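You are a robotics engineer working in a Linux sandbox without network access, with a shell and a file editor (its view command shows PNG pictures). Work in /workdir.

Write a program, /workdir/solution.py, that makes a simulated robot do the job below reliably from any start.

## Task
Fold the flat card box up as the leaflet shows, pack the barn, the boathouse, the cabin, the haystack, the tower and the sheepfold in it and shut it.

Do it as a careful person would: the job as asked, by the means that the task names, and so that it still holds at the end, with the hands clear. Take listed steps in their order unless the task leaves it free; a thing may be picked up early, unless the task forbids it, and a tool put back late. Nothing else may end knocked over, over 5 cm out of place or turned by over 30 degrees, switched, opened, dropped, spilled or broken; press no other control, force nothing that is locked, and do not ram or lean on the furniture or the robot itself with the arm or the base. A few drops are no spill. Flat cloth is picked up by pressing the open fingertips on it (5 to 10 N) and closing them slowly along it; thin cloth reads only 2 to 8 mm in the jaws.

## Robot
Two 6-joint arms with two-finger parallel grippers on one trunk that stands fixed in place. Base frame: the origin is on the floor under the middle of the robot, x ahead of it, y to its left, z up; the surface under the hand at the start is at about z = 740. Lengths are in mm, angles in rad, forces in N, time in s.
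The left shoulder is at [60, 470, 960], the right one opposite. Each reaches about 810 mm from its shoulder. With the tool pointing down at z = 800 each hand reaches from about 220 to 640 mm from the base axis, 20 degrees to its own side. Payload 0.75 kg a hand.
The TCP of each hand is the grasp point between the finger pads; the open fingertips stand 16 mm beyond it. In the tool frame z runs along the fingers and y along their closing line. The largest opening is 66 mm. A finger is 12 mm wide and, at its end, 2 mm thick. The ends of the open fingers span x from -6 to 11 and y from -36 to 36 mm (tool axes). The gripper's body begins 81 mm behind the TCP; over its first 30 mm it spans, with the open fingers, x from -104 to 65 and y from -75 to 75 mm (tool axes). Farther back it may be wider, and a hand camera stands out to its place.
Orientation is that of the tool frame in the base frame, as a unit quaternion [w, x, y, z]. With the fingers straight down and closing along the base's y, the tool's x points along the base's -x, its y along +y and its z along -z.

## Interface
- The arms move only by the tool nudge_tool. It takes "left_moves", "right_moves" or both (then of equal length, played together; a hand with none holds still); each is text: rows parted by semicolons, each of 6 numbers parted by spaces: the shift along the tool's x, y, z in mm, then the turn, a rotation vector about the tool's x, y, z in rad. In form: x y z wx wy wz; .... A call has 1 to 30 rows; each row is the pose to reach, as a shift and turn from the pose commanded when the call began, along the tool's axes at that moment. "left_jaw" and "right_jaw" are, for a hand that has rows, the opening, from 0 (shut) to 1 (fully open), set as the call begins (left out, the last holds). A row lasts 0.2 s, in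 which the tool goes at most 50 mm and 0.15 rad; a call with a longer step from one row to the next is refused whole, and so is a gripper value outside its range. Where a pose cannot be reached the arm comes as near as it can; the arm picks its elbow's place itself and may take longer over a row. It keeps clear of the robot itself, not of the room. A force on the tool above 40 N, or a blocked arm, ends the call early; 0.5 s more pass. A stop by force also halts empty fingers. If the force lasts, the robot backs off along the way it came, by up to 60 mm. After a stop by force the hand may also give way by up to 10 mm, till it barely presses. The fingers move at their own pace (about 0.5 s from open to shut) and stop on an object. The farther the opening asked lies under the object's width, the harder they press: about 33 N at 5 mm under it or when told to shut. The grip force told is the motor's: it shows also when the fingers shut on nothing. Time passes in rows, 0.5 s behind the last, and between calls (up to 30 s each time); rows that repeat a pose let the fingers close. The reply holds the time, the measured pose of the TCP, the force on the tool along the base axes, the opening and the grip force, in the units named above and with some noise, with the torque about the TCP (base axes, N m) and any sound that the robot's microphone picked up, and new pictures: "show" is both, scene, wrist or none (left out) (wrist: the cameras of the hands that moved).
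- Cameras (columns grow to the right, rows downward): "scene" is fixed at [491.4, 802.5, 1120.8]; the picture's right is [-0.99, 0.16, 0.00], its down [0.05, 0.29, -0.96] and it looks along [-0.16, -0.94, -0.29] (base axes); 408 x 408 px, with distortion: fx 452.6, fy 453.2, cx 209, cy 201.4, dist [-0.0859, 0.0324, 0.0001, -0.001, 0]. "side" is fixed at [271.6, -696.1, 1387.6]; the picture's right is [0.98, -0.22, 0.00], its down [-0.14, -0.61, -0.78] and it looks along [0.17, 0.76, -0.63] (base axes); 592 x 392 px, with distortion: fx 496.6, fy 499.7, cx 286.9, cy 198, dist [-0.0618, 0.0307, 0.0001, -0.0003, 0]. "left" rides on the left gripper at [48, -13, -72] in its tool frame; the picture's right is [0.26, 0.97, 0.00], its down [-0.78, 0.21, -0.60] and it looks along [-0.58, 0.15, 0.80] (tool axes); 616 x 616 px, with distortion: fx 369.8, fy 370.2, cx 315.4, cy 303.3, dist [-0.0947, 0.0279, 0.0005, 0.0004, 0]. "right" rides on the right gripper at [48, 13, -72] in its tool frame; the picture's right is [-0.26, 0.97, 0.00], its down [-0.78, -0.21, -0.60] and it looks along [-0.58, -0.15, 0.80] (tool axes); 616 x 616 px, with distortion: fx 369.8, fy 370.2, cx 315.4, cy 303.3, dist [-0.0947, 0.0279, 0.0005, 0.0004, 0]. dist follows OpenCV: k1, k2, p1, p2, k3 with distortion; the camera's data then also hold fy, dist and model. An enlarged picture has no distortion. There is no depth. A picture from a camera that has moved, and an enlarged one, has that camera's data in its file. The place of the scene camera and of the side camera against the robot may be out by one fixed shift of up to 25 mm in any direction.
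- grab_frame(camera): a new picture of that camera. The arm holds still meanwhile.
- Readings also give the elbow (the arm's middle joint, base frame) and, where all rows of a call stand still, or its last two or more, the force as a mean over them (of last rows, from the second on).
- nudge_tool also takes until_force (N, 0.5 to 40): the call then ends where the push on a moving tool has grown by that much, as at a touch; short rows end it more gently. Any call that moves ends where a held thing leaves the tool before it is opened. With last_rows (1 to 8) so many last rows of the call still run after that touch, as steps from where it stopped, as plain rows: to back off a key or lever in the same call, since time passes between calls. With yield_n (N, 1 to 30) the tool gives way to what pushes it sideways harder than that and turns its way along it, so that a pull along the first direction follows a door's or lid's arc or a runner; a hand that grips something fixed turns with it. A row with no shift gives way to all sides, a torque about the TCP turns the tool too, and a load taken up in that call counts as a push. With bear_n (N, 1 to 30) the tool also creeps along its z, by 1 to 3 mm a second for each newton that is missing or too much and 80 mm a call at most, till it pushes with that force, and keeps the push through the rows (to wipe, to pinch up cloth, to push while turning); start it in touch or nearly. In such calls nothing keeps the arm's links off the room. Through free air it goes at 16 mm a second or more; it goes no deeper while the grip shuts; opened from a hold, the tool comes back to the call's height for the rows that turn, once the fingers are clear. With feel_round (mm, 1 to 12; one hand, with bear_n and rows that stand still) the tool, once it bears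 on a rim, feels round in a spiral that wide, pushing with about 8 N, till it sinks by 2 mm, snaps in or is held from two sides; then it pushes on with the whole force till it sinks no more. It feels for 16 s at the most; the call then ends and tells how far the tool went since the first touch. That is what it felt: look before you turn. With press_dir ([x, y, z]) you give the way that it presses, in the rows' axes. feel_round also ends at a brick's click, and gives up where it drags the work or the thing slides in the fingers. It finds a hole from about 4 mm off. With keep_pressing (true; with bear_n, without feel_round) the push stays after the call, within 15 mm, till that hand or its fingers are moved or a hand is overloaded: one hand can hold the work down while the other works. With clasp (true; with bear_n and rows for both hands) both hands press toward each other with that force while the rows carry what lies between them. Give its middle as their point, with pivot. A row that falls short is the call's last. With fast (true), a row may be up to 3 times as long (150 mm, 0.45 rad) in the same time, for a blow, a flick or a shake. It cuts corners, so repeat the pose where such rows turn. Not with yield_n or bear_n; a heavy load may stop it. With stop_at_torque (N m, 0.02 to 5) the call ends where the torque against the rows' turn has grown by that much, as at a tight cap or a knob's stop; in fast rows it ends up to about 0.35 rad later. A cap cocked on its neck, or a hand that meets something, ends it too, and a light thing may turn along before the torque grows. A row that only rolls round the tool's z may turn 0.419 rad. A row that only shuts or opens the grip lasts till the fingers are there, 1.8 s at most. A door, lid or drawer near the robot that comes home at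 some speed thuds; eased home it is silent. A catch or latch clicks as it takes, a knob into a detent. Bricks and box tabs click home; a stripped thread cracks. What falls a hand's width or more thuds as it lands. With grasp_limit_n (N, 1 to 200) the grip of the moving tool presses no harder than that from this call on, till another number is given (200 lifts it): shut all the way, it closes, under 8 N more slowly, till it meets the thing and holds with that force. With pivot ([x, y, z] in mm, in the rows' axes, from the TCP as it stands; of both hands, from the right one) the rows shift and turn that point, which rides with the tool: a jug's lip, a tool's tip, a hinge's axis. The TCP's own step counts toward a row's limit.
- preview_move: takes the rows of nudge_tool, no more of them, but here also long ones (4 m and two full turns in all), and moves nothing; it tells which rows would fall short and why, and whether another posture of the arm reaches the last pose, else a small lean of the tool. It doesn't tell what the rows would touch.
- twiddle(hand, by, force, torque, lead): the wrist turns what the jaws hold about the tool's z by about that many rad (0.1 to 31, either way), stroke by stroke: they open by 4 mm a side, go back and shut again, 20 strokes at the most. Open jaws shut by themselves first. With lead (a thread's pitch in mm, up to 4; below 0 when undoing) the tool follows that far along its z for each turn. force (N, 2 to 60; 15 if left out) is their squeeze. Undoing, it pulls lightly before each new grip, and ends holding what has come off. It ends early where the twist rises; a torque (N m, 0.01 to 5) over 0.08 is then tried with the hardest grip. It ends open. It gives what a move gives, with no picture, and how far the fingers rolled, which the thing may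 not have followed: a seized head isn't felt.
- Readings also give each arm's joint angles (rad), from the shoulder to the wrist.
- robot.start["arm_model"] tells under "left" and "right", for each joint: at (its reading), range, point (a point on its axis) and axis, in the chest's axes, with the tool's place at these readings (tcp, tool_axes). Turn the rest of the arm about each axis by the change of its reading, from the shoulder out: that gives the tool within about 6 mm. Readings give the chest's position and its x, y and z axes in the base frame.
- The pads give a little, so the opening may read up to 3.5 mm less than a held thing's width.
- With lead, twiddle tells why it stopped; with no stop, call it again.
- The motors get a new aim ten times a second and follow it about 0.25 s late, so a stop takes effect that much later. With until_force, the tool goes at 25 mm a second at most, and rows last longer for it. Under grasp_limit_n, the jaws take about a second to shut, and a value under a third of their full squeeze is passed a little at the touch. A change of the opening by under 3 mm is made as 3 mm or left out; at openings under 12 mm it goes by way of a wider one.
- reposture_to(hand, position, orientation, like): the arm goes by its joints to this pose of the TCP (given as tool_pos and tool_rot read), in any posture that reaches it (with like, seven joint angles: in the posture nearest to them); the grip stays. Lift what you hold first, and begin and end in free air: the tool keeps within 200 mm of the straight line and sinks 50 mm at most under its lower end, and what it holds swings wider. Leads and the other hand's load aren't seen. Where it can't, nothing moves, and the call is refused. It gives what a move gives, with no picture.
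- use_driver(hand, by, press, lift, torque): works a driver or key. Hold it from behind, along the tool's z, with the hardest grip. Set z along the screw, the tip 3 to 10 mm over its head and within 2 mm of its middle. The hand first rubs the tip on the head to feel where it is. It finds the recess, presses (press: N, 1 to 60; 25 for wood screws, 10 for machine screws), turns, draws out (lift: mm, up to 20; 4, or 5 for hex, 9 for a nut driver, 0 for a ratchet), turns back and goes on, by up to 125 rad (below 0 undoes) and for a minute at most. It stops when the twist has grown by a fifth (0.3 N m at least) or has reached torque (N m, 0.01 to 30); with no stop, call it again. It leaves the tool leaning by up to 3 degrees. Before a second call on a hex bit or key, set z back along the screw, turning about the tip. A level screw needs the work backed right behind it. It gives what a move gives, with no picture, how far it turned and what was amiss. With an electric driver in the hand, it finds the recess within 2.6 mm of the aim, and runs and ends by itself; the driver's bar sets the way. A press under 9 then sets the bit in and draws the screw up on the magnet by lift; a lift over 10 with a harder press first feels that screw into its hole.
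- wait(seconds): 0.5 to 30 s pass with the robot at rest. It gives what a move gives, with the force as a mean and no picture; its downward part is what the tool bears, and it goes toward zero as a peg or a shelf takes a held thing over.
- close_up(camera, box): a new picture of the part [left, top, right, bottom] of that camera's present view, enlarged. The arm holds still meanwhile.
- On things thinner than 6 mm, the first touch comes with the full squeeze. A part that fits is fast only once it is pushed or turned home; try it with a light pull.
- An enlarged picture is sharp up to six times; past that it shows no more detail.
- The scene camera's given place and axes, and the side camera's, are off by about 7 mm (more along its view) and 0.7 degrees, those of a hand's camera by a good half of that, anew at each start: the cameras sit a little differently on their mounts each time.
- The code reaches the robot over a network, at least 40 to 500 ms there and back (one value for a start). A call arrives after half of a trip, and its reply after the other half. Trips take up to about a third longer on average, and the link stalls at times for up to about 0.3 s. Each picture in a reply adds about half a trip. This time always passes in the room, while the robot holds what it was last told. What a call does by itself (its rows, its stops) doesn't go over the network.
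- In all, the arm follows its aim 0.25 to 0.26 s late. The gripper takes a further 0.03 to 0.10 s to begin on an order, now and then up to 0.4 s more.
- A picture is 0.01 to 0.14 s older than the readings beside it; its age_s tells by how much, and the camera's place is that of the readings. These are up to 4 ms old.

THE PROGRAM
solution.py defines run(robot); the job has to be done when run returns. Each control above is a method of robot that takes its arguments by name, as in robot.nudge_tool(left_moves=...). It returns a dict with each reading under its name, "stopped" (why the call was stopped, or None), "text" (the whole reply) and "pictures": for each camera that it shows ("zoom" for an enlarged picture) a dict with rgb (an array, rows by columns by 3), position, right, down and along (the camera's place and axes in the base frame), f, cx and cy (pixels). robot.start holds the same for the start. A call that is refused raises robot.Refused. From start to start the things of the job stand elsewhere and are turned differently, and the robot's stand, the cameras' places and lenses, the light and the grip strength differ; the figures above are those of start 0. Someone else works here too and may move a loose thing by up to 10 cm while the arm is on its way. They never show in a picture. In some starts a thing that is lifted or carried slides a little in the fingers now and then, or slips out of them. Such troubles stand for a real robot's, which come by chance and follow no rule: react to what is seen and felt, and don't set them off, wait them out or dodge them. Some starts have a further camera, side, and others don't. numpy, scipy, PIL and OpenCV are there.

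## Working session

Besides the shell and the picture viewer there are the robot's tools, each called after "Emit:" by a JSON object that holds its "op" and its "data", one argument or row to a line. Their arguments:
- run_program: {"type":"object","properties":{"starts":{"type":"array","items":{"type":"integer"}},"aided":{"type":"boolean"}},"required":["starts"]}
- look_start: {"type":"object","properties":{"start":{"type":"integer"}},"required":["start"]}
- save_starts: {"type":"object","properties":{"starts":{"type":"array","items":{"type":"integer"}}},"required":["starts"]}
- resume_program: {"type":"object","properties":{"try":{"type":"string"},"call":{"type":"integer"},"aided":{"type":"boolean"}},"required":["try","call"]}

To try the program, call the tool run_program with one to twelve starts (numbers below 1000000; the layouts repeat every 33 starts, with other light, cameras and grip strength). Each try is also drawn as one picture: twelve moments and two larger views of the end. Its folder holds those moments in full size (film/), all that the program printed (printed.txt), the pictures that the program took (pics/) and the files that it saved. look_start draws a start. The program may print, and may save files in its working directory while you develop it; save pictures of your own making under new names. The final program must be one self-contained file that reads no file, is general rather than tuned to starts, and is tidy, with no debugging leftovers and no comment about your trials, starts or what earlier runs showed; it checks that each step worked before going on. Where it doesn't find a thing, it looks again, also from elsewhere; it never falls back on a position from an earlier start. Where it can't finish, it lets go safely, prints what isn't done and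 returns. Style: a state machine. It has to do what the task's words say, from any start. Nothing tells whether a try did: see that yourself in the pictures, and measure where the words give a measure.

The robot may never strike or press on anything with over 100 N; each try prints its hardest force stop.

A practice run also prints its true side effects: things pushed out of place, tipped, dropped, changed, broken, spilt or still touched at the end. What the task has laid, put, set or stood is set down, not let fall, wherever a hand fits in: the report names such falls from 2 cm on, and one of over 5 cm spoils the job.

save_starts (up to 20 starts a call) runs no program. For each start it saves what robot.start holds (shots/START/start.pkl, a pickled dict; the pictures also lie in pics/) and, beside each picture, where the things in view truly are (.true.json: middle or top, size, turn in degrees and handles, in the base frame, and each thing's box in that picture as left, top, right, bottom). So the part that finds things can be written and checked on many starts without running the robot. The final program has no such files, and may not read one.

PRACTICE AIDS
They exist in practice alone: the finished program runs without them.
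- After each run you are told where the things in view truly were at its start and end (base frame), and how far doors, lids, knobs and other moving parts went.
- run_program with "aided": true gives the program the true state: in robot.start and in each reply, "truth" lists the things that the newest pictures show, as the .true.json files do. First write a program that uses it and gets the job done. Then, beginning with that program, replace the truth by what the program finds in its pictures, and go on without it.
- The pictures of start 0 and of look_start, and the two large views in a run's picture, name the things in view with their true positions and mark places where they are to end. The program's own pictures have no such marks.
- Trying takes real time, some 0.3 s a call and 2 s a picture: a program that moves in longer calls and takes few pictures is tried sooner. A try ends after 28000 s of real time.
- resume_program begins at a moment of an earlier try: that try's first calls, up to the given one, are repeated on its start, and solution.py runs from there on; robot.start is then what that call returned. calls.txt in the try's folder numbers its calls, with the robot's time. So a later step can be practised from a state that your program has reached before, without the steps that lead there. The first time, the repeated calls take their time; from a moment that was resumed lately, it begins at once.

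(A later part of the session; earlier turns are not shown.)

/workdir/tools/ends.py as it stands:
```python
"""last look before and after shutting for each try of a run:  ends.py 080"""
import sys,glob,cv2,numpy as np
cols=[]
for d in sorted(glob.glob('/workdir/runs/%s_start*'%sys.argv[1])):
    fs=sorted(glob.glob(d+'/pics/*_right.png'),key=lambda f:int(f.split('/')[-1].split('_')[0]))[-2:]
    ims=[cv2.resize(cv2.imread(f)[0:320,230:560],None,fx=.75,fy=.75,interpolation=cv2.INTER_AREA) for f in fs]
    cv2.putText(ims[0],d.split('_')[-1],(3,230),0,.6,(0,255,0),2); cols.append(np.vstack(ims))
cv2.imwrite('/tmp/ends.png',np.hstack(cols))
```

Emit:
{"op": "run_program", "data": {
  "starts": [149,150,153,156,157,159]
}}

```text
start 149: the program ran to its end; ended at 1063 s after 467 calls; force stops 0; side effects: none; picture: runs/082_start149/film.png
truly, at the start (base frame, mm): flat card box middle [396.0, -165.0, 741.0], turned 28.0 degrees; barn middle [563.0, -101.0, 752.0], turned -91.0 degrees; flat card box inside top [396.0, -163.0, 743.0], turned 28.0 degrees; boathouse middle [557.0, -19.0, 752.0], turned 169.0 degrees; cabin middle [472.0, 94.0, 751.0], turned -131.0 degrees; haystack middle [578.0, 141.0, 752.0], turned -179.0 degrees; tower middle [623.0, -176.0, 751.0], turned -81.0 degrees; sheepfold middle [632.0, -330.0, 748.0], turned 152.0 degrees; flat card box right lid wing middle [387.0, 57.0, 741.0], turned to 0.0 degrees (shut 90.0, open 0.0); flat card box lid flap middle [261.0, 90.0, 741.0], turned to 0.0 degrees (shut 90.0, open 0.0); flat card box lid middle [304.0, 9.0, 741.0], turned to -0.0 degrees (shut 90.0, open 0.0); flat card box right back ear middle [443.0, -26.0, 741.0], turned to 0.0 degrees (shut 90.0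, open 0.0); flat card box back wall middle [349.0, -75.0, 741.0], turned to -0.0 degrees (shut 90.0, open 0.0); flat card box left lid wing middle [218.0, -33.0, 741.0], turned to 0.0 degrees (shut 90.0, open 0.0); flat card box left side middle [303.0, -215.0, 741.0], turned to -0.0 degrees (shut 90.0, open 0.0); flat card box front wall middle [444.0, -254.0, 741.0], turned to -0.0 degrees (shut 90.0, open 0.0)
truly, at the end (base frame, mm): flat card box middle [340.0, -71.0, 741.0], turned 0.0 degrees; barn middle [294.0, -44.0, 755.0], turned 50.0 degrees; flat card box inside top [340.0, -69.0, 743.0], turned 0.0 degrees; boathouse middle [338.0, -42.0, 755.0], turned 64.0 degrees; haystack middle [379.0, -42.0, 755.0], turned -104.0 degrees; tower middle [341.0, -94.0, 754.0], turned -125.0 degrees; sheepfold middle [386.0, -94.0, 751.0], turned 155.0 degrees; flat card box wall top middle [341.0, -144.0, 790.0], turned to 92.7 degrees (shut 90.0, open 0.0); flat card box lid flap middle [341.0, -136.0, 770.0], turned to 87.0 degrees (shut 90.0, open 0.0); flat card box front wall middle [341.0, -148.0, 766.0], turned to 89.4 degrees (shut 90.0, open 0.0); flat card box inner wall middle [341.0, -141.0, 766.0], turned to 86.5 degrees (shut 90.0, open 0.0); flat card box left front ear middle [289.0, -145.0, 766.0], turned to 89.6 degrees (shut 90.0, open 0.0); flat card box lid middle [340.0, -64.0, 790.0], turned to 92.7 degrees (shut 90.0, open 0.0); flat card box right front ear middle [393.0, -144.0, 766.0], turned to 89.6 degrees (shut 90.0, open 0.0); flat card box back wall middle [340.0, 7.0, 766.0], turned to 87.4 degrees (shut 90.0, open 0.0); flat card box left back ear middle [286.0, 2.0, 766.0], turned to 89.6 degrees (shut 90.0, open 0.0)
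truly, parts that move: flat card box right lid wing turns from 90 (shut) to 0 (open) degrees: 0 at the start, 0 to 162.5 on the way, 94.7 at the end; flat card box lid flap turns from 90 (shut) to 0 (open) degrees: 0 at the start, -11.5 to 108.1 on the way, 87 at the end; flat card box lid turns from 90 (shut) to 0 (open) degrees: -0 at the start, -3 to 92.7 on the way, 92.7 at the end; flat card box right back ear turns from 90 (shut) to 0 (open) degrees: 0 at the start, -78.9 to 155 on the way, 89.4 at the end; flat card box back wall turns from 90 (shut) to 0 (open) degrees: -0 at the start, -0.4 to 90.6 on the way, 87.4 at the end; flat card box left lid wing turns from 90 (shut) to 0 (open) degrees: 0 at the start, 0 to 156 on the way, 92.7 at the end; flat card box left side turns from 90 (shut) to 0 (open) degrees: -0 at the start, -0 to 159.5 on the way, 90 at the end; flat card box front wall turns from 90 (shut) to 0 (open) degrees: -0 at the start, -0.4 to 90.5 on the way, 89.4 at the end
The box is folded, packed and shut.

start 150: the program ran to its end; ended at 969 s after 443 calls; force stops 0; side effects: none; picture: runs/082_start150/film.png
truly, at the start (base frame, mm): flat card box middle [341.0, 11.0, 741.0], turned 32.0 degrees; barn middle [597.0, -26.0, 752.0], turned -116.0 degrees; flat card box inside top [340.0, 12.0, 743.0], turned 32.0 degrees; boathouse middle [420.0, 196.0, 752.0], turned -53.0 degrees; cabin middle [353.0, -287.0, 751.0], turned 142.0 degrees; haystack middle [602.0, -168.0, 752.0], turned -15.0 degrees; tower middle [581.0, -300.0, 751.0], turned -34.0 degrees; sheepfold middle [464.0, -204.0, 748.0], turned 56.0 degrees; flat card box left front ear middle [305.0, -132.0, 741.0], turned to -0.0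 degrees (shut 90.0, open 0.0); flat card box inner wall middle [424.0, -122.0, 741.0], turned to -0.0 degrees (shut 90.0, open 0.0); flat card box back wall middle [288.0, 97.0, 741.0], turned to -0.0 degrees (shut 90.0, open 0.0); flat card box wall top middle [409.0, -99.0, 741.0], turned to -0.0 degrees (shut 90.0, open 0.0); flat card box left back ear middle [198.0, 41.0, 741.0], turned to 0.0 degrees (shut 90.0, open 0.0); flat card box front wall middle [394.0, -75.0, 741.0], turned to -0.0 degrees (shut 90.0, open 0.0); green lead middle [323.0, -408.0, 742.0]; flat card box left side middle [251.0, -45.0, 741.0], turned to -0.0 degrees (shut 90.0, open 0.0)
truly, at the end (base frame, mm): flat card box middle [348.0, -52.0, 741.0], turned -1.0 degrees; barn middle [352.0, -72.0, 755.0], turned 5.0 degrees; flat card box inside top [348.0, -51.0, 743.0], turned -1.0 degrees; boathouse middle [300.0, -17.0, 755.0], turned 150.0 degrees; cabin middle [392.0, -75.0, 754.0], turned 158.0 degrees; haystack middle [345.0, -22.0, 755.0], turned -31.0 degrees; tower middle [393.0, -25.0, 754.0], turned 23.0 degrees; sheepfold middle [301.0, -75.0, 751.0], turned 27.0 degrees; flat card box wall top middle [347.0, -126.0, 790.0], turned to 92.8 degrees (shut 90.0, open 0.0); flat card box front wall middle [347.0, -129.0, 766.0], turned to 89.4 degrees (shut 90.0, open 0.0); flat card box lid flap middle [347.0, -118.0, 768.0], turned to 86.1 degrees (shut 90.0, open 0.0); flat card box inner wall middle [347.0, -122.0, 766.0], turned to 86.3 degrees (shut 90.0, open 0.0); flat card box left front ear middle [295.0, -125.0, 766.0], turned to 89.6 degrees (shut 90.0, open 0.0); flat card box lid middle [348.0, -45.0, 789.0], turned to 93.6 degrees (shut 90.0, open 0.0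); flat card box right front ear middle [399.0, -126.0, 766.0], turned to 89.6 degrees (shut 90.0, open 0.0); flat card box left lid wing middle [273.0, -47.0, 770.0], turned to 94.6 degrees (shut 90.0, open 0.0)
truly, parts that move: flat card box left front ear turns from 90 (shut) to 0 (open) degrees: -0 at the start, -74.1 to 145.1 on the way, 89.6 at the end; flat card box inner wall turns from 90 (shut) to 0 (open) degrees: -0 at the start, -0 to 110.1 on the way, 86.3 at the end; flat card box back wall turns from 90 (shut) to 0 (open) degrees: -0 at the start, -0.1 to 90.5 on the way, 87.5 at the end; flat card box wall top turns from 90 (shut) to 0 (open) degrees: -0 at the start, -0 to 98.3 on the way, 92.8 at the end; flat card box left back ear turns from 90 (shut) to 0 (open) degrees: 0 at the start, -74 to 159.7 on the way, 90.4 at the end; flat card box front wall turns from 90 (shut) to 0 (open) degrees: -0 at the start, -0.4 to 90.5 on the way, 89.4 at the end; flat card box left side turns from 90 (shut) to 0 (open) degrees: -0 at the start, -0 to 159.5 on the way, 90.2 at the end; flat card box lid turns from 90 (shut) to 0 (open) degrees: -0 at the start, -4.5 to 93.6 on the way, 93.6 at the end
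The box is folded, packed and shut.

start 153: the program ran to its end; ended at 1184 s after 438 calls; force stops 0; side effects: none; picture: runs/082_start153/film.png
truly, at the start (base frame, mm): flat card box middle [279.0, 45.0, 741.0], turned -16.0 degrees; barn middle [526.0, 205.0, 752.0], turned -56.0 degrees; flat card box inside top [279.0, 46.0, 743.0], turned -16.0 degrees; boathouse middle [516.0, 135.0, 752.0], turned -43.0 degrees; cabin middle [582.0, -108.0, 751.0], turned -140.0 degrees; haystack middle [551.0, 82.0, 752.0], turned -95.0 degrees; tower middle [421.0, -176.0, 751.0], turned 121.0 degrees; sheepfold middle [546.0, -35.0, 748.0], turned 5.0 degrees; flat card box right front ear middle [353.0, -82.0, 741.0], turned to -0.0 degrees (shut 90.0, open 0.0); flat card box inner wall middle [237.0, -106.0, 741.0], turned to -0.0 degrees (shut 90.0, open 0.0); flat card box wall top middle [244.0, -80.0, 741.0], turned to -0.0 degrees (shut 90.0, open 0.0); flat card box front wall middle [252.0, -53.0, 741.0], turned to -0.0 degrees (shut 90.0, open 0.0); flat card box right side middle [381.0, 16.0, 741.0], turned to -0.0 degrees (shut 90.0, open 0.0); green lead middle [323.0, -358.0, 742.0]; flat card box back wall middle [306.0, 142.0, 741.0], turned to -0.0 degrees (shut 90.0, open 0.0); flat card box right back ear middle [408.0, 113.0, 741.0], turned to 0.0 degrees (shut 90.0, open 0.0)
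truly, at the end (base frame, mm): flat card box middle [341.0, -58.0, 741.0], turned -1.0 degrees; barn middle [293.0, -25.0, 755.0], turned 154.0 degrees; flat card box inside top [341.0, -57.0, 743.0], turned -1.0 degrees; boathouse middle [295.0, -77.0, 755.0], turned -17.0 degrees; cabin middle [339.0, -30.0, 754.0], turned -153.0 degrees; haystack middle [381.0, -29.0, 755.0], turned -6.0 degrees; tower middle [380.0, -84.0, 754.0], turned 152.0 degrees; sheepfold middle [338.0, -82.0, 751.0], turned -40.0 degrees; flat card box wall top middle [340.0, -132.0, 791.0], turned to 88.0 degrees (shut 90.0, open 0.0); flat card box lid flap middle [340.0, -124.0, 770.0], turned to 86.9 degrees (shut 90.0, open 0.0); flat card box front wall middle [340.0, -135.0, 766.0], turned to 89.4 degrees (shut 90.0, open 0.0); flat card box inner wall middle [340.0, -128.0, 767.0], turned to 91.2 degrees (shut 90.0, open 0.0); flat card box left front ear middle [288.0, -131.0, 766.0], turned to 89.6 degrees (shut 90.0, open 0.0); flat card box lid middle [342.0, -51.0, 790.0], turned to 92.8 degrees (shut 90.0, open 0.0); flat card box right front ear middle [392.0, -133.0, 766.0], turned to 89.6 degrees (shut 90.0, open 0.0); flat card box left lid wing middle [266.0, -53.0, 772.0], turned to 93.8 degrees (shut 90.0, open 0.0)
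truly, parts that move: flat card box right front ear turns from 90 (shut) to 0 (open) degrees: -0 at the start, -78.5 to 145.1 on the way, 89.6 at the end; flat card box inner wall turns from 90 (shut) to 0 (open) degrees: -0 at the start, -0 to 110.5 on the way, 91.2 at the end; flat card box wall top turns from 90 (shut) to 0 (open) degrees: -0 at the start, -0 to 98.3 on the way, 88 at the end; flat card box front wall turns from 90 (shut) to 0 (open) degrees: -0 at the start, -0.6 to 90.5 on the way, 89.4 at the end; flat card box right side turns from 90 (shut) to 0 (open) degrees: -0 at the start, -0 to 160.8 on the way, 89.9 at the end; flat card box back wall turns from 90 (shut) to 0 (open) degrees: -0 at the start, -1 to 90.5 on the way, 87.4 at the end; flat card box right back ear turns from 90 (shut) to 0 (open) degrees: 0 at the start, -78.5 to 153.8 on the way, 89.4 at the end; flat card box left back ear turns from 90 (shut) to 0 (open) degrees: 0 at the start, -75.2 to 159.8 on the way, 89.4 at the end
The box is folded, packed and shut.

start 156: the program ran to its end; ended at 1158 s after 442 calls; force stops 0; side effects: none; picture: runs/082_start156/film.png
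truly, at the start (base frame, mm): flat card box middle [282.0, -93.0, 741.0], turned -4.0 degrees; barn middle [474.0, -94.0, 752.0], turned -23.0 degrees; flat card box inside top [282.0, -91.0, 743.0], turned -4.0 degrees; boathouse middle [554.0, 105.0, 752.0], turned -141.0 degrees; cabin middle [581.0, -67.0, 751.0], turned -63.0 degrees; haystack middle [456.0, 32.0, 752.0], turned 58.0 degrees; tower middle [478.0, -196.0, 751.0], turned 141.0 degrees; sheepfold middle [576.0, -133.0, 748.0], turned -14.0 degrees; flat card box right front ear middle [381.0, -202.0, 741.0], turned to -0.0 degrees (shut 90.0, open 0.0); flat card box front wall middle [275.0, -194.0, 741.0], turned to -0.0 degrees (shut 90.0, open 0.0); flat card box wall top middle [273.0, -222.0, 741.0], turned to -0.0 degrees (shut 90.0, open 0.0); flat card box inner wall middle [272.0, -249.0, 741.0], turned to 0.0 degrees (shut 90.0, open 0.0); flat card box right side middle [388.0, -100.0, 741.0], turned to -0.0 degrees (shut 90.0, open 0.0); flat card box right lid wing middle [391.0, 101.0, 741.0], turned to 0.0 degrees (shut 90.0, open 0.0); flat card box lid middle [295.0, 104.0, 741.0], turned to 0.0 degrees (shut 90.0, open 0.0); flat card box back wall middle [289.0, 8.0, 741.0], turned to -0.0 degrees (shut 90.0, open 0.0)
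truly, at the end (base frame, mm): flat card box middle [339.0, -73.0, 741.0], turned -1.0 degrees; barn middle [382.0, -45.0, 755.0], turned 6.0 degrees; flat card box inside top [339.0, -71.0, 743.0], turned -1.0 degrees; boathouse middle [338.0, -41.0, 755.0], turned -126.0 degrees; cabin middle [338.0, -98.0, 754.0], turned -120.0 degrees; haystack middle [289.0, -40.0, 755.0], turned 21.0 degrees; tower middle [381.0, -97.0, 754.0], turned 144.0 degrees; sheepfold middle [293.0, -96.0, 751.0], turned -147.0 degrees; flat card box wall top middle [338.0, -147.0, 790.0], turned to 91.5 degrees (shut 90.0, open 0.0); flat card box lid flap middle [338.0, -138.0, 769.0], turned to 86.5 degrees (shut 90.0, open 0.0); flat card box front wall middle [338.0, -150.0, 766.0], turned to 89.4 degrees (shut 90.0, open 0.0); flat card box inner wall middle [338.0, -143.0, 766.0], turned to 87.7 degrees (shut 90.0, open 0.0); flat card box left front ear middle [286.0, -146.0, 766.0], turned to 89.6 degrees (shut 90.0, open 0.0); flat card box lid middle [339.0, -66.0, 790.0], turned to 93.2 degrees (shut 90.0, open 0.0); flat card box right front ear middle [390.0, -147.0, 766.0], turned to 89.6 degrees (shut 90.0, open 0.0); flat card box back wall middle [340.0, 5.0, 766.0], turned to 87.5 degrees (shut 90.0, open 0.0)
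truly, parts that move: flat card box right front ear turns from 90 (shut) to 0 (open) degrees: -0 at the start, -78.9 to 146.2 on the way, 89.6 at the end; flat card box front wall turns from 90 (shut) to 0 (open) degrees: -0 at the start, -0.6 to 90.6 on the way, 89.4 at the end; flat card box wall top turns from 90 (shut) to 0 (open) degrees: -0 at the start, -0 to 98.3 on the way, 91.5 at the end; flat card box inner wall turns from 90 (shut) to 0 (open) degrees: 0 at the start, 0 to 110.5 on the way, 87.7 at the end; flat card box right side turns from 90 (shut) to 0 (open) degrees: -0 at the start, -0 to 161 on the way, 90.3 at the end; flat card box right lid wing turns from 90 (shut) to 0 (open) degrees: 0 at the start, 0 to 161 on the way, 94.5 at the end; flat card box lid turns from 90 (shut) to 0 (open) degrees: 0 at the start, -3.8 to 93.2 on the way, 93.2 at the end; flat card box back wall turns from 90 (shut) to 0 (open) degrees: -0 at the start, -1 to 90.5 on the way, 87.5 at the end
The box is folded, packed and shut.

start 157: the program ran to its end; ended at 1245 s after 479 calls; force stops 1, the hardest at 40 N; side effects: none; picture: runs/082_start157/film.png
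truly, at the start (base frame, mm): flat card box middle [289.0, 12.0, 741.0], turned 34.0 degrees; barn middle [551.0, 33.0, 752.0], turned 67.0 degrees; flat card box inside top [288.0, 14.0, 743.0], turned 34.0 degrees; boathouse middle [567.0, 245.0, 752.0], turned -176.0 degrees; cabin middle [620.0, -179.0, 751.0], turned 134.0 degrees; haystack middle [414.0, 186.0, 752.0], turned -169.0 degrees; tower middle [477.0, 52.0, 751.0], turned 146.0 degrees; sheepfold middle [513.0, -74.0, 748.0], turned 144.0 degrees; flat card box inner wall middle [375.0, -118.0, 741.0], turned to -0.0 degrees (shut 90.0, open 0.0); flat card box wall top middle [360.0, -95.0, 741.0], turned to -0.0 degrees (shut 90.0, open 0.0); flat card box front wall middle [345.0, -72.0, 741.0], turned to -0.0 degrees (shut 90.0, open 0.0); flat card box left front ear middle [257.0, -132.0, 741.0], turned to -0.0 degrees (shut 90.0, open 0.0); flat card box left side middle [200.0, -46.0, 741.0], turned to 0.0 degrees (shut 90.0, open 0.0); flat card box right front ear middle [434.0, -15.0, 741.0], turned to -0.0 degrees (shut 90.0, open 0.0); green lead middle [323.0, -308.0, 742.0]; red lead middle [226.0, -308.0, 742.0]
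truly, at the end (base frame, mm): flat card box middle [344.0, -57.0, 741.0], turned -1.0 degrees; barn middle [342.0, -24.0, 755.0], turned 65.0 degrees; flat card box inside top [344.0, -56.0, 743.0], turned -1.0 degrees; boathouse middle [344.0, -78.0, 755.0], turned 140.0 degrees; cabin middle [301.0, -78.0, 754.0], turned -62.0 degrees; haystack middle [299.0, -26.0, 755.0], turned -91.0 degrees; tower middle [384.0, -77.0, 754.0], turned 149.0 degrees; sheepfold middle [387.0, -30.0, 751.0], turned -145.0 degrees; flat card box wall top middle [343.0, -131.0, 791.0], turned to 86.1 degrees (shut 90.0, open 0.0); flat card box lid flap middle [343.0, -123.0, 770.0], turned to 86.8 degrees (shut 90.0, open 0.0); flat card box front wall middle [343.0, -134.0, 766.0], turned to 89.4 degrees (shut 90.0, open 0.0); flat card box inner wall middle [343.0, -127.0, 767.0], turned to 93.0 degrees (shut 90.0, open 0.0); flat card box left front ear middle [291.0, -130.0, 766.0], turned to 89.6 degrees (shut 90.0, open 0.0); flat card box lid middle [344.0, -50.0, 790.0], turned to 92.9 degrees (shut 90.0, open 0.0); flat card box back wall middle [345.0, 20.0, 766.0], turned to 87.5 degrees (shut 90.0, open 0.0); flat card box left back ear middle [291.0, 17.0, 766.0], turned to 89.4 degrees (shut 90.0, open 0.0)
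truly, parts that move: flat card box inner wall turns from 90 (shut) to 0 (open) degrees: -0 at the start, -0 to 108.7 on the way, 93 at the end; flat card box wall top turns from 90 (shut) to 0 (open) degrees: -0 at the start, -0 to 98.3 on the way, 86.1 at the end; flat card box front wall turns from 90 (shut) to 0 (open) degrees: -0 at the start, -0.5 to 90.6 on the way, 89.4 at the end; flat card box left front ear turns from 90 (shut) to 0 (open) degrees: -0 at the start, -72.5 to 147.4 on the way, 89.6 at the end; flat card box left side turns from 90 (shut) to 0 (open) degrees: 0 at the start, 0 to 159 on the way, 90 at the end; flat card box right front ear turns from 90 (shut) to 0 (open) degrees: -0 at the start, -78 to 146.1 on the way, 89.6 at the end; flat card box back wall turns from 90 (shut) to 0 (open) degrees: -0 at the start, -0.9 to 90.5 on the way, 87.5 at the end; flat card box right back ear turns from 90 (shut) to 0 (open) degrees: 0 at the start, -77.9 to 153.2 on the way, 89.5 at the end
The box is folded, packed and shut.

start 159: the program ran to its end; ended at 1034 s after 452 calls; force stops 0; side effects: none; picture: runs/082_start159/film.png
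truly, at the start (base frame, mm): flat card box middle [322.0, -15.0, 741.0], turned 10.0 degrees; barn middle [522.0, 105.0, 752.0], turned 102.0 degrees; flat card box inside top [322.0, -13.0, 743.0], turned 10.0 degrees; boathouse middle [546.0, 171.0, 752.0], turned 18.0 degrees; cabin middle [551.0, 305.0, 751.0], turned -118.0 degrees; haystack middle [496.0, 25.0, 752.0], turned -173.0 degrees; tower middle [514.0, -156.0, 751.0], turned -146.0 degrees; sheepfold middle [557.0, -8.0, 748.0], turned 24.0 degrees; flat card box right lid wing middle [383.0, 199.0, 741.0], turned to 0.0 degrees (shut 90.0, open 0.0); flat card box lid middle [289.0, 180.0, 741.0], turned to 0.0 degrees (shut 90.0, open 0.0); flat card box right back ear middle [410.0, 102.0, 741.0], turned to 0.0 degrees (shut 90.0, open 0.0); flat card box back wall middle [305.0, 85.0, 741.0], turned to -0.0 degrees (shut 90.0, open 0.0); flat card box lid flap middle [273.0, 270.0, 741.0], turned to 0.0 degrees (shut 90.0, open 0.0); flat card box left lid wing middle [194.0, 166.0, 741.0], turned to 0.0 degrees (shut 90.0, open 0.0); flat card box right side middle [427.0, 3.0, 741.0], turned to -0.0 degrees (shut 90.0, open 0.0); flat card box left back ear middle [201.0, 66.0, 741.0], turned to 0.0 degrees (shut 90.0, open 0.0)
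truly, at the end (base frame, mm): flat card box middle [343.0, -51.0, 741.0], turned 1.0 degrees; barn middle [386.0, -68.0, 755.0], turned 132.0 degrees; flat card box inside top [343.0, -49.0, 743.0], turned 1.0 degrees; boathouse middle [383.0, -20.0, 755.0], turned 18.0 degrees; cabin middle [297.0, -20.0, 754.0], turned 152.0 degrees; haystack middle [340.0, -16.0, 755.0], turned -157.0 degrees; tower middle [300.0, -74.0, 754.0], turned -163.0 degrees; sheepfold middle [343.0, -76.0, 751.0], turned -6.0 degrees; flat card box wall top middle [344.0, -124.0, 790.0], turned to 92.8 degrees (shut 90.0, open 0.0); flat card box lid flap middle [344.0, -116.0, 770.0], turned to 86.7 degrees (shut 90.0, open 0.0); flat card box front wall middle [344.0, -127.0, 766.0], turned to 89.4 degrees (shut 90.0, open 0.0); flat card box left front ear middle [292.0, -125.0, 766.0], turned to 89.6 degrees (shut 90.0, open 0.0); flat card box inner wall middle [344.0, -120.0, 766.0], turned to 86.4 degrees (shut 90.0, open 0.0); flat card box lid middle [343.0, -43.0, 790.0], turned to 92.9 degrees (shut 90.0, open 0.0); flat card box right front ear middle [396.0, -123.0, 766.0], turned to 89.6 degrees (shut 90.0, open 0.0); flat card box back wall middle [341.0, 27.0, 766.0], turned to 87.5 degrees (shut 90.0, open 0.0)
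truly, parts that move: flat card box right lid wing turns from 90 (shut) to 0 (open) degrees: 0 at the start, 0 to 158.6 on the way, 93.3 at the end; flat card box lid turns from 90 (shut) to 0 (open) degrees: 0 at the start, -2.6 to 92.9 on the way, 92.9 at the end; flat card box right back ear turns from 90 (shut) to 0 (open) degrees: 0 at the start, -78.7 to 154.7 on the way, 89.4 at the end; flat card box back wall turns from 90 (shut) to 0 (open) degrees: -0 at the start, -0.8 to 90.6 on the way, 87.5 at the end; flat card box lid flap turns from 90 (shut) to 0 (open) degrees: 0 at the start, -10.3 to 110.2 on the way, 86.7 at the end; flat card box left lid wing turns from 90 (shut) to 0 (open) degrees: 0 at the start, -0.3 to 172 on the way, 92.9 at the end; flat card box right side turns from 90 (shut) to 0 (open) degrees: -0 at the start, -0 to 160.9 on the way, 90 at the end; flat card box left back ear turns from 90 (shut) to 0 (open) degrees: 0 at the start, -73.9 to 158.8 on the way, 89.4 at the end
The box is folded, packed and shut.
```

```bash
cd /workdir; python3 tools/ends.py 082; for s in 157 153 159; do echo $s; ls runs/082_start$s/pics | grep png | awk -F_ '$1>=140 && $1<=290 {print $1}' | uniq | tr '\n' ' '; echo; done
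```

```text
157
141 152 171 189 211 239 252 254 263 265 277 279 
153
143 161 180 202 228 242 244 253 255 267 269 288 290 
159
150 168 191 217 230 233 242 244 256 258 282 285 
```

View /tmp/ends.png

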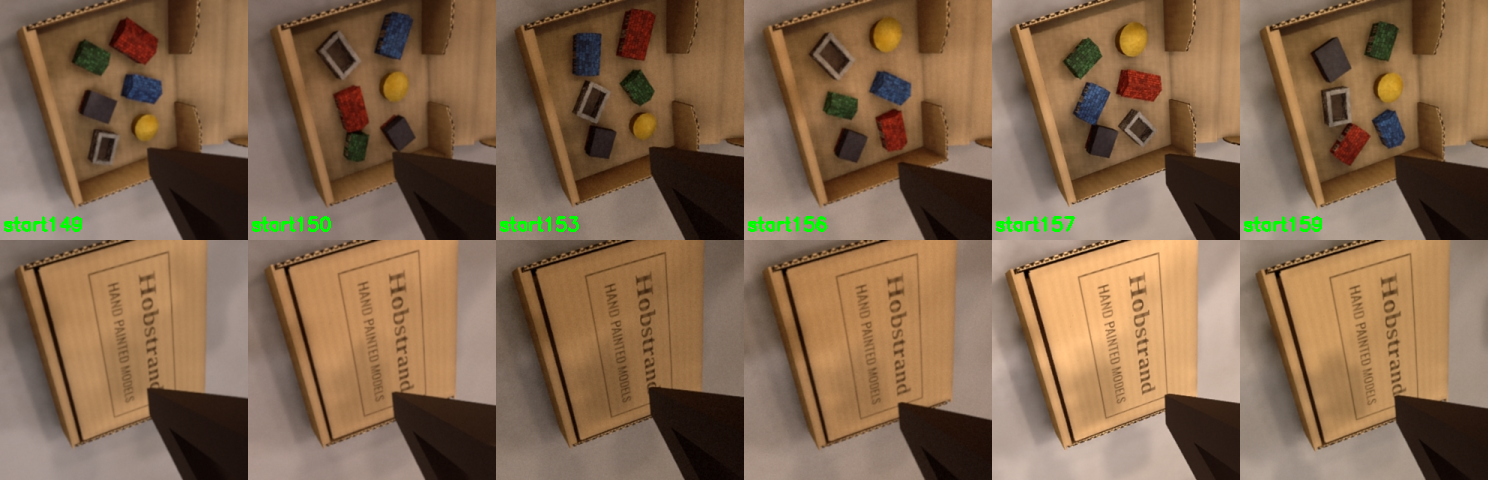

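Emit:
{"op": "run_program", "data": {
  "starts": [160,161,162,164,171,187]
}}

```text
start 160: the program ran to its end; ended at 1024 s after 433 calls; force stops 0; side effects: none; picture: runs/083_start160/film.png
truly, at the start (base frame, mm): flat card box middle [356.0, -119.0, 741.0], turned -1.0 degrees; barn middle [564.0, 125.0, 752.0], turned -138.0 degrees; flat card box inside top [356.0, -117.0, 743.0], turned -1.0 degrees; boathouse middle [590.0, 21.0, 752.0], turned -141.0 degrees; cabin middle [712.0, 216.0, 751.0], turned -10.0 degrees; haystack middle [604.0, -64.0, 752.0], turned -137.0 degrees; tower middle [569.0, -186.0, 751.0], turned -129.0 degrees; sheepfold middle [534.0, 3.0, 748.0], turned -71.0 degrees; flat card box lid flap middle [362.0, 170.0, 741.0], turned to 0.0 degrees (shut 90.0, open 0.0); flat card box lid middle [360.0, 78.0, 741.0], turned to 0.0 degrees (shut 90.0, open 0.0); flat card box right lid wing middle [456.0, 79.0, 741.0], turned to 0.0 degrees (shut 90.0, open 0.0); flat card box front wall middle [354.0, -220.0, 741.0], turned to -0.0 degrees (shut 90.0, open 0.0); flat card box left lid wing middle [264.0, 83.0, 741.0], turned to 0.0 degrees (shut 90.0, open 0.0); flat card box wall top middle [353.0, -248.0, 741.0], turned to -0.0 degrees (shut 90.0, open 0.0); flat card box inner wall middle [352.0, -276.0, 741.0], turned to 0.0 degrees (shut 90.0, open 0.0); flat card box back wall middle [358.0, -18.0, 741.0], turned to -0.0 degrees (shut 90.0, open 0.0)
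truly, at the end (base frame, mm): flat card box middle [338.0, -70.0, 741.0], turned 0.0 degrees; barn middle [337.0, -89.0, 755.0], turned -138.0 degrees; flat card box inside top [338.0, -68.0, 743.0], turned 0.0 degrees; boathouse middle [336.0, -35.0, 755.0], turned -125.0 degrees; cabin middle [293.0, -75.0, 754.0], turned -116.0 degrees; haystack middle [294.0, -42.0, 755.0], turned -47.0 degrees; tower middle [380.0, -43.0, 754.0], turned -144.0 degrees; sheepfold middle [383.0, -91.0, 751.0], turned -41.0 degrees; flat card box wall top middle [337.0, -143.0, 790.0], turned to 92.7 degrees (shut 90.0, open 0.0); flat card box lid flap middle [338.0, -135.0, 769.0], turned to 86.7 degrees (shut 90.0, open 0.0); flat card box front wall middle [337.0, -147.0, 766.0], turned to 89.4 degrees (shut 90.0, open 0.0); flat card box left front ear middle [285.0, -143.0, 766.0], turned to 89.6 degrees (shut 90.0, open 0.0); flat card box inner wall middle [338.0, -139.0, 766.0], turned to 86.4 degrees (shut 90.0, open 0.0); flat card box lid middle [338.0, -63.0, 790.0], turned to 92.9 degrees (shut 90.0, open 0.0); flat card box left lid wing middle [262.0, -65.0, 771.0], turned to 93.9 degrees (shut 90.0, open 0.0); flat card box back wall middle [339.0, 8.0, 766.0], turned to 87.5 degrees (shut 90.0, open 0.0)
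truly, parts that move: flat card box lid flap turns from 90 (shut) to 0 (open) degrees: 0 at the start, -11 to 107.4 on the way, 86.7 at the end; flat card box lid turns from 90 (shut) to 0 (open) degrees: 0 at the start, -3.6 to 92.9 on the way, 92.9 at the end; flat card box right lid wing turns from 90 (shut) to 0 (open) degrees: 0 at the start, 0 to 156.4 on the way, 92.1 at the end; flat card box front wall turns from 90 (shut) to 0 (open) degrees: -0 at the start, -0.6 to 90.5 on the way, 89.4 at the end; flat card box left lid wing turns from 90 (shut) to 0 (open) degrees: 0 at the start, 0 to 159.8 on the way, 93.9 at the end; flat card box wall top turns from 90 (shut) to 0 (open) degrees: -0 at the start, -0 to 98.3 on the way, 92.7 at the end; flat card box inner wall turns from 90 (shut) to 0 (open) degrees: 0 at the start, 0 to 110 on the way, 86.4 at the end; flat card box back wall turns from 90 (shut) to 0 (open) degrees: -0 at the start, -0.2 to 90.5 on the way, 87.5 at the end
The box is folded, packed and shut.

start 161: the program ran to its end; ended at 1021 s after 449 calls; force stops 0; side effects: none; picture: runs/083_start161/film.png
truly, at the start (base frame, mm): flat card box middle [279.0, 4.0, 741.0], turned 21.0 degrees; barn middle [495.0, 109.0, 752.0], turned 112.0 degrees; flat card box inside top [278.0, 5.0, 743.0], turned 21.0 degrees; boathouse middle [421.0, 114.0, 752.0], turned -164.0 degrees; cabin middle [459.0, -164.0, 751.0], turned -114.0 degrees; haystack middle [468.0, 208.0, 752.0], turned -112.0 degrees; tower middle [537.0, -56.0, 751.0], turned 58.0 degrees; sheepfold middle [535.0, 28.0, 748.0], turned 52.0 degrees; flat card box front wall middle [315.0, -91.0, 741.0], turned to -0.0 degrees (shut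 90.0, open 0.0); flat card box wall top middle [325.0, -117.0, 741.0], turned to -0.0 degrees (shut 90.0, open 0.0); flat card box inner wall middle [334.0, -143.0, 741.0], turned to -0.0 degrees (shut 90.0, open 0.0); flat card box right front ear middle [414.0, -54.0, 741.0], turned to -0.0 degrees (shut 90.0, open 0.0); flat card box right lid wing middle [297.0, 225.0, 741.0], turned to 0.0 degrees (shut 90.0, open 0.0); flat card box right back ear middle [342.0, 136.0, 741.0], turned to 0.0 degrees (shut 90.0, open 0.0); flat card box left front ear middle [216.0, -130.0, 741.0], turned to -0.0 degrees (shut 90.0, open 0.0); flat card box right side middle [378.0, 42.0, 741.0], turned to -0.0 degrees (shut 90.0, open 0.0)
truly, at the end (base frame, mm): flat card box middle [341.0, -61.0, 741.0], turned -1.0 degrees; barn middle [338.0, -29.0, 755.0], turned 72.0 degrees; flat card box inside top [341.0, -59.0, 743.0], turned -1.0 degrees; boathouse middle [341.0, -81.0, 755.0], turned 147.0 degrees; tower middle [381.0, -36.0, 754.0], turned 47.0 degrees; sheepfold middle [297.0, -83.0, 751.0], turned -51.0 degrees; flat card box wall top middle [340.0, -135.0, 790.0], turned to 92.4 degrees (shut 90.0, open 0.0); flat card box lid flap middle [340.0, -126.0, 770.0], turned to 86.9 degrees (shut 90.0, open 0.0); flat card box front wall middle [340.0, -138.0, 766.0], turned to 89.4 degrees (shut 90.0, open 0.0); flat card box left front ear middle [288.0, -134.0, 766.0], turned to 89.6 degrees (shut 90.0, open 0.0); flat card box inner wall middle [340.0, -131.0, 766.0], turned to 86.8 degrees (shut 90.0, open 0.0); flat card box lid middle [341.0, -54.0, 790.0], turned to 92.7 degrees (shut 90.0, open 0.0); flat card box right front ear middle [392.0, -135.0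, 766.0], turned to 89.6 degrees (shut 90.0, open 0.0); flat card box back wall middle [341.0, 17.0, 766.0], turned to 87.5 degrees (shut 90.0, open 0.0); flat card box left back ear middle [287.0, 13.0, 766.0], turned to 89.7 degrees (shut 90.0, open 0.0); flat card box left lid wing middle [265.0, -56.0, 772.0], turned to 95.0 degrees (shut 90.0, open 0.0)
truly, parts that move: flat card box front wall turns from 90 (shut) to 0 (open) degrees: -0 at the start, -0.5 to 90.5 on the way, 89.4 at the end; flat card box wall top turns from 90 (shut) to 0 (open) degrees: -0 at the start, -0 to 98.2 on the way, 92.4 at the end; flat card box inner wall turns from 90 (shut) to 0 (open) degrees: -0 at the start, -0 to 110.2 on the way, 86.8 at the end; flat card box right front ear turns from 90 (shut) to 0 (open) degrees: -0 at the start, -78.7 to 146.1 on the way, 89.6 at the end; flat card box right lid wing turns from 90 (shut) to 0 (open) degrees: 0 at the start, 0 to 160.3 on the way, 93.9 at the end; flat card box right back ear turns from 90 (shut) to 0 (open) degrees: 0 at the start, -78.6 to 154.6 on the way, 89.8 at the end; flat card box left front ear turns from 90 (shut) to 0 (open) degrees: -0 at the start, -74.6 to 148.3 on the way, 89.6 at the end; flat card box right side turns from 90 (shut) to 0 (open) degrees: -0 at the start, -0 to 160.9 on the way, 90 at the end
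The box is folded, packed and shut.

start 162: the program ran to its end; ended at 1174 s after 460 calls; force stops 0; side effects: none; picture: runs/083_start162/film.png
truly, at the start (base frame, mm): flat card box middle [301.0, 20.0, 741.0], turned 38.0 degrees; barn middle [396.0, 166.0, 752.0], turned -23.0 degrees; flat card box inside top [300.0, 21.0, 743.0], turned 38.0 degrees; boathouse middle [549.0, 17.0, 752.0], turned 136.0 degrees; cabin middle [533.0, -304.0, 751.0], turned -169.0 degrees; haystack middle [493.0, -159.0, 752.0], turned -114.0 degrees; tower middle [512.0, -80.0, 751.0], turned -108.0 degrees; sheepfold middle [502.0, 77.0, 748.0], turned -150.0 degrees; flat card box right side middle [385.0, 85.0, 741.0], turned to -0.0 degrees (shut 90.0, open 0.0); flat card box right back ear middle [323.0, 164.0, 741.0], turned to 0.0 degrees (shut 90.0, open 0.0); flat card box back wall middle [239.0, 99.0, 741.0], turned to -0.0 degrees (shut 90.0, open 0.0); flat card box inner wall middle [398.0, -103.0, 741.0], turned to -0.0 degrees (shut 90.0, open 0.0); green lead middle [323.0, -408.0, 742.0]; flat card box wall top middle [381.0, -82.0, 741.0], turned to -0.0 degrees (shut 90.0, open 0.0); flat card box right front ear middle [448.0, 5.0, 741.0], turned to -0.0 degrees (shut 90.0, open 0.0); flat card box left front ear middle [281.0, -126.0, 741.0], turned to -0.0 degrees (shut 90.0, open 0.0)
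truly, at the end (base frame, mm): flat card box middle [336.0, -59.0, 741.0], turned 0.0 degrees; barn middle [380.0, -28.0, 755.0], turned -167.0 degrees; flat card box inside top [336.0, -57.0, 743.0], turned 0.0 degrees; boathouse middle [335.0, -26.0, 755.0], turned 136.0 degrees; cabin middle [293.0, -83.0, 754.0], turned -170.0 degrees; haystack middle [288.0, -29.0, 755.0], turned -43.0 degrees; tower middle [377.0, -82.0, 754.0], turned 169.0 degrees; sheepfold middle [335.0, -78.0, 751.0], turned -129.0 degrees; flat card box wall top middle [335.0, -132.0, 790.0], turned to 92.7 degrees (shut 90.0, open 0.0); flat card box lid flap middle [335.0, -124.0, 769.0], turned to 86.6 degrees (shut 90.0, open 0.0); flat card box front wall middle [335.0, -135.0, 766.0], turned to 89.4 degrees (shut 90.0, open 0.0); flat card box left front ear middle [283.0, -132.0, 766.0], turned to 89.6 degrees (shut 90.0, open 0.0); flat card box inner wall middle [335.0, -128.0, 766.0], turned to 86.5 degrees (shut 90.0, open 0.0); flat card box lid middle [336.0, -52.0, 790.0], turned to 93.0 degrees (shut 90.0, open 0.0); flat card box right front ear middle [387.0, -132.0, 766.0], turned to 89.6 degrees (shut 90.0, open 0.0); flat card box back wall middle [336.0, 19.0, 766.0], turned to 87.5 degrees (shut 90.0, open 0.0)
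truly, parts that move: flat card box right side turns from 90 (shut) to 0 (open) degrees: -0 at the start, -0 to 160.9 on the way, 90.3 at the end; flat card box right back ear turns from 90 (shut) to 0 (open) degrees: 0 at the start, -78.6 to 153.3 on the way, 89.4 at the end; flat card box back wall turns from 90 (shut) to 0 (open) degrees: -0 at the start, -0.6 to 90.5 on the way, 87.5 at the end; flat card box inner wall turns from 90 (shut) to 0 (open) degrees: -0 at the start, -0 to 110 on the way, 86.5 at the end; flat card box wall top turns from 90 (shut) to 0 (open) degrees: -0 at the start, -0 to 98.3 on the way, 92.7 at the end; flat card box right front ear turns from 90 (shut) to 0 (open) degrees: -0 at the start, -78.6 to 146.6 on the way, 89.6 at the end; flat card box left front ear turns from 90 (shut) to 0 (open) degrees: -0 at the start, -73 to 144.3 on the way, 89.6 at the end; flat card box left side turns from 90 (shut) to 0 (open) degrees: -0 at the start, -0 to 159.1 on the way, 90.1 at the end
The box is folded, packed and shut.

start 164: the program ran to its end; ended at 1036 s after 435 calls; force stops 0; side effects: none; picture: runs/083_start164/film.png
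truly, at the start (base frame, mm): flat card box middle [285.0, -104.0, 741.0], turned 0.0 degrees; barn middle [524.0, 24.0, 752.0], turned -52.0 degrees; flat card box inside top [285.0, -102.0, 743.0], turned 0.0 degrees; boathouse middle [479.0, 127.0, 752.0], turned -134.0 degrees; cabin middle [511.0, -198.0, 751.0], turned -150.0 degrees; haystack middle [550.0, 131.0, 752.0], turned -59.0 degrees; tower middle [536.0, -255.0, 751.0], turned -66.0 degrees; sheepfold middle [558.0, -136.0, 748.0], turned -142.0 degrees; flat card box right front ear middle [390.0, -207.0, 741.0], turned to -0.0 degrees (shut 90.0, open 0.0); flat card box wall top middle [284.0, -233.0, 741.0], turned to -0.0 degrees (shut 90.0, open 0.0); flat card box inner wall middle [283.0, -260.0, 741.0], turned to 0.0 degrees (shut 90.0, open 0.0); flat card box front wall middle [284.0, -205.0, 741.0], turned to -0.0 degrees (shut 90.0, open 0.0); flat card box lid middle [286.0, 94.0, 741.0], turned to 0.0 degrees (shut 90.0, open 0.0); flat card box right lid wing middle [382.0, 96.0, 741.0], turned to 0.0 degrees (shut 90.0, open 0.0); flat card box lid flap middle [287.0, 185.0, 741.0], turned to 0.0 degrees (shut 90.0, open 0.0); flat card box right side middle [391.0, -104.0, 741.0], turned to -0.0 degrees (shut 90.0, open 0.0)
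truly, at the end (base frame, mm): flat card box middle [338.0, -74.0, 741.0], turned 0.0 degrees; barn middle [337.0, -94.0, 755.0], turned -36.0 degrees; flat card box inside top [338.0, -72.0, 743.0], turned 0.0 degrees; boathouse middle [338.0, -43.0, 755.0], turned 135.0 degrees; cabin middle [294.0, -97.0, 754.0], turned -161.0 degrees; tower middle [382.0, -97.0, 754.0], turned -22.0 degrees; sheepfold middle [382.0, -46.0, 751.0], turned -156.0 degrees; flat card box wall top middle [338.0, -148.0, 790.0], turned to 92.9 degrees (shut 90.0, open 0.0); flat card box lid flap middle [338.0, -139.0, 770.0], turned to 86.8 degrees (shut 90.0, open 0.0); flat card box front wall middle [338.0, -151.0, 766.0], turned to 89.4 degrees (shut 90.0, open 0.0); flat card box inner wall middle [338.0, -144.0, 766.0], turned to 86.3 degrees (shut 90.0, open 0.0); flat card box left front ear middle [286.0, -147.0, 766.0], turned to 89.6 degrees (shut 90.0, open 0.0); flat card box lid middle [338.0, -67.0, 790.0], turned to 92.9 degrees (shut 90.0, open 0.0); flat card box right front ear middle [390.0, -148.0, 766.0], turned to 89.6 degrees (shut 90.0, open 0.0); flat card box back wall middle [339.0, 4.0, 766.0], turned to 87.5 degrees (shut 90.0, open 0.0); flat card box left back ear middle [285.0, 0.0, 766.0], turned to 89.4 degrees (shut 90.0, open 0.0)
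truly, parts that move: flat card box right front ear turns from 90 (shut) to 0 (open) degrees: -0 at the start, -78 to 147.6 on the way, 89.6 at the end; flat card box wall top turns from 90 (shut) to 0 (open) degrees: -0 at the start, -0 to 98.3 on the way, 92.9 at the end; flat card box inner wall turns from 90 (shut) to 0 (open) degrees: 0 at the start, 0 to 109.1 on the way, 86.3 at the end; flat card box front wall turns from 90 (shut) to 0 (open) degrees: -0 at the start, -0.5 to 90.6 on the way, 89.4 at the end; flat card box lid turns from 90 (shut) to 0 (open) degrees: 0 at the start, -4.8 to 92.9 on the way, 92.9 at the end; flat card box right lid wing turns from 90 (shut) to 0 (open) degrees: 0 at the start, 0 to 158.3 on the way, 93 at the end; flat card box lid flap turns from 90 (shut) to 0 (open) degrees: 0 at the start, -12.9 to 111.8 on the way, 86.8 at the end; flat card box right side turns from 90 (shut) to 0 (open) degrees: -0 at the start, -0 to 160.7 on the way, 90.3 at the end
The box is folded, packed and shut.

start 171: the program ran to its end; ended at 1046 s after 440 calls; force stops 0; side effects: none; picture: runs/083_start171/film.png
truly, at the start (base frame, mm): flat card box middle [333.0, -61.0, 741.0], turned 27.0 degrees; barn middle [542.0, 73.0, 752.0], turned -24.0 degrees; flat card box inside top [332.0, -59.0, 743.0], turned 27.0 degrees; boathouse middle [501.0, 171.0, 752.0], turned 17.0 degrees; cabin middle [490.0, 60.0, 751.0], turned -171.0 degrees; haystack middle [552.0, -81.0, 752.0], turned 175.0 degrees; tower middle [491.0, -265.0, 751.0], turned 136.0 degrees; sheepfold middle [585.0, -23.0, 748.0], turned 29.0 degrees; flat card box inner wall middle [403.0, -200.0, 741.0], turned to 0.0 degrees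 (shut 90.0, open 0.0); flat card box wall top middle [391.0, -176.0, 741.0], turned to -0.0 degrees (shut 90.0, open 0.0); flat card box front wall middle [378.0, -151.0, 741.0], turned to -0.0 degrees (shut 90.0, open 0.0); flat card box left front ear middle [284.0, -200.0, 741.0], turned to -0.0 degrees (shut 90.0, open 0.0); flat card box lid middle [244.0, 116.0, 741.0], turned to -0.0 degrees (shut 90.0, open 0.0); flat card box right front ear middle [474.0, -104.0, 741.0], turned to -0.0 degrees (shut 90.0, open 0.0); flat card box back wall middle [287.0, 30.0, 741.0], turned to -0.0 degrees (shut 90.0, open 0.0); flat card box right lid wing middle [328.0, 161.0, 741.0], turned to 0.0 degrees (shut 90.0, open 0.0)
truly, at the end (base frame, mm): flat card box middle [345.0, -73.0, 741.0], turned 1.0 degrees; barn middle [347.0, -92.0, 755.0], turned -38.0 degrees; flat card box inside top [345.0, -71.0, 743.0], turned 1.0 degrees; boathouse middle [302.0, -41.0, 755.0], turned 6.0 degrees; cabin middle [302.0, -92.0, 754.0], turned 53.0 degrees; haystack middle [386.0, -45.0, 755.0], turned -171.0 degrees; tower middle [390.0, -97.0, 754.0], turned 152.0 degrees; sheepfold middle [346.0, -45.0, 751.0], turned -31.0 degrees; flat card box wall top middle [346.0, -147.0, 791.0], turned to 90.2 degrees (shut 90.0, open 0.0); flat card box lid flap middle [346.0, -138.0, 770.0], turned to 86.9 degrees (shut 90.0, open 0.0); flat card box front wall middle [346.0, -150.0, 766.0], turned to 89.4 degrees (shut 90.0, open 0.0); flat card box left front ear middle [294.0, -147.0, 766.0], turned to 89.6 degrees (shut 90.0, open 0.0); flat card box inner wall middle [346.0, -143.0, 766.0], turned to 88.9 degrees (shut 90.0, open 0.0); flat card box lid middle [345.0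, -66.0, 790.0], turned to 92.8 degrees (shut 90.0, open 0.0); flat card box back wall middle [344.0, 5.0, 766.0], turned to 87.4 degrees (shut 90.0, open 0.0); flat card box right front ear middle [398.0, -146.0, 766.0], turned to 89.6 degrees (shut 90.0, open 0.0)
truly, parts that move: flat card box inner wall turns from 90 (shut) to 0 (open) degrees: 0 at the start, 0 to 111.6 on the way, 88.9 at the end; flat card box wall top turns from 90 (shut) to 0 (open) degrees: -0 at the start, -0 to 98.3 on the way, 90.2 at the end; flat card box front wall turns from 90 (shut) to 0 (open) degrees: -0 at the start, -0.6 to 90.6 on the way, 89.4 at the end; flat card box left front ear turns from 90 (shut) to 0 (open) degrees: -0 at the start, -72.4 to 145.5 on the way, 89.6 at the end; flat card box lid turns from 90 (shut) to 0 (open) degrees: -0 at the start, -5.9 to 92.8 on the way, 92.8 at the end; flat card box right front ear turns from 90 (shut) to 0 (open) degrees: -0 at the start, -78.7 to 147.9 on the way, 89.6 at the end; flat card box back wall turns from 90 (shut) to 0 (open) degrees: -0 at the start, -0.9 to 90.5 on the way, 87.4 at the end; flat card box right lid wing turns from 90 (shut) to 0 (open) degrees: 0 at the start, 0 to 160.1 on the way, 94.9 at the end
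The box is folded, packed and shut.

start 187: the program ran to its end; ended at 1075 s after 456 calls; force stops 0; side effects: none; picture: runs/083_start187/film.png
truly, at the start (base frame, mm): flat card box middle [297.0, 130.0, 741.0], turned -21.0 degrees; barn middle [516.0, 185.0, 752.0], turned 75.0 degrees; flat card box inside top [298.0, 132.0, 743.0], turned -21.0 degrees; boathouse middle [483.0, -44.0, 752.0], turned 34.0 degrees; cabin middle [587.0, -135.0, 751.0], turned -50.0 degrees; haystack middle [587.0, 309.0, 752.0], turned -116.0 degrees; tower middle [545.0, -211.0, 751.0], turned 129.0 degrees; sheepfold middle [514.0, 36.0, 748.0], turned 126.0 degrees; flat card box right front ear middle [360.0, -4.0, 741.0], turned to -0.0 degrees (shut 90.0, open 0.0); flat card box back wall middle [333.0, 225.0, 741.0], turned to -0.0 degrees (shut 90.0, open 0.0); flat card box inner wall middle [241.0, -16.0, 741.0], turned to -0.0 degrees (shut 90.0, open 0.0); flat card box right back ear middle [432.0, 186.0, 741.0], turned to 0.0 degrees (shut 90.0, open 0.0); flat card box lid middle [368.0, 314.0, 741.0], turned to -0.0 degrees (shut 90.0, open 0.0); flat card box wall top middle [251.0, 9.0, 741.0], turned to -0.0 degrees (shut 90.0, open 0.0); green lead middle [323.0, -308.0, 742.0]; flat card box right lid wing middle [458.0, 283.0, 741.0], turned to 0.0 degrees (shut 90.0, open 0.0)
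truly, at the end (base frame, mm): flat card box middle [350.0, -68.0, 741.0], turned 1.0 degrees; barn middle [304.0, -35.0, 755.0], turned -31.0 degrees; flat card box inside top [350.0, -66.0, 743.0], turned 1.0 degrees; boathouse middle [352.0, -88.0, 755.0], turned -57.0 degrees; cabin middle [311.0, -89.0, 754.0], turned 119.0 degrees; haystack middle [396.0, -32.0, 755.0], turned 169.0 degrees; tower middle [396.0, -91.0, 754.0], turned 126.0 degrees; sheepfold middle [353.0, -33.0, 751.0], turned -165.0 degrees; flat card box wall top middle [351.0, -141.0, 790.0], turned to 92.8 degrees (shut 90.0, open 0.0); flat card box front wall middle [352.0, -144.0, 766.0], turned to 89.4 degrees (shut 90.0, open 0.0); flat card box left front ear middle [299.0, -142.0, 766.0], turned to 89.6 degrees (shut 90.0, open 0.0); flat card box inner wall middle [351.0, -137.0, 766.0], turned to 86.4 degrees (shut 90.0, open 0.0); flat card box lid flap middle [351.0, -133.0, 764.0], turned to 84.6 degrees (shut 90.0, open 0.0); flat card box lid middle [350.0, -60.0, 787.0], turned to 95.0 degrees (shut 90.0, open 0.0); flat card box right front ear middle [404.0, -140.0, 766.0], turned to 89.6 degrees (shut 90.0, open 0.0); flat card box back wall middle [349.0, 10.0, 766.0], turned to 87.6 degrees (shut 90.0, open 0.0)
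truly, parts that move: flat card box right front ear turns from 90 (shut) to 0 (open) degrees: -0 at the start, -78.2 to 147 on the way, 89.6 at the end; flat card box back wall turns from 90 (shut) to 0 (open) degrees: -0 at the start, -0.9 to 90.5 on the way, 87.6 at the end; flat card box inner wall turns from 90 (shut) to 0 (open) degrees: -0 at the start, -0 to 109.1 on the way, 86.4 at the end; flat card box right back ear turns from 90 (shut) to 0 (open) degrees: 0 at the start, -78.2 to 152.4 on the way, 89.5 at the end; flat card box lid turns from 90 (shut) to 0 (open) degrees: -0 at the start, -2.6 to 95.1 on the way, 95 at the end; flat card box wall top turns from 90 (shut) to 0 (open) degrees: -0 at the start, -0 to 98.3 on the way, 92.8 at the end; flat card box right lid wing turns from 90 (shut) to 0 (open) degrees: 0 at the start, 0 to 152.2 on the way, 89.3 at the end; flat card box front wall turns from 90 (shut) to 0 (open) degrees: -0 at the start, -0.6 to 90.5 on the way, 89.4 at the end
The box is folded, packed and shut.
```

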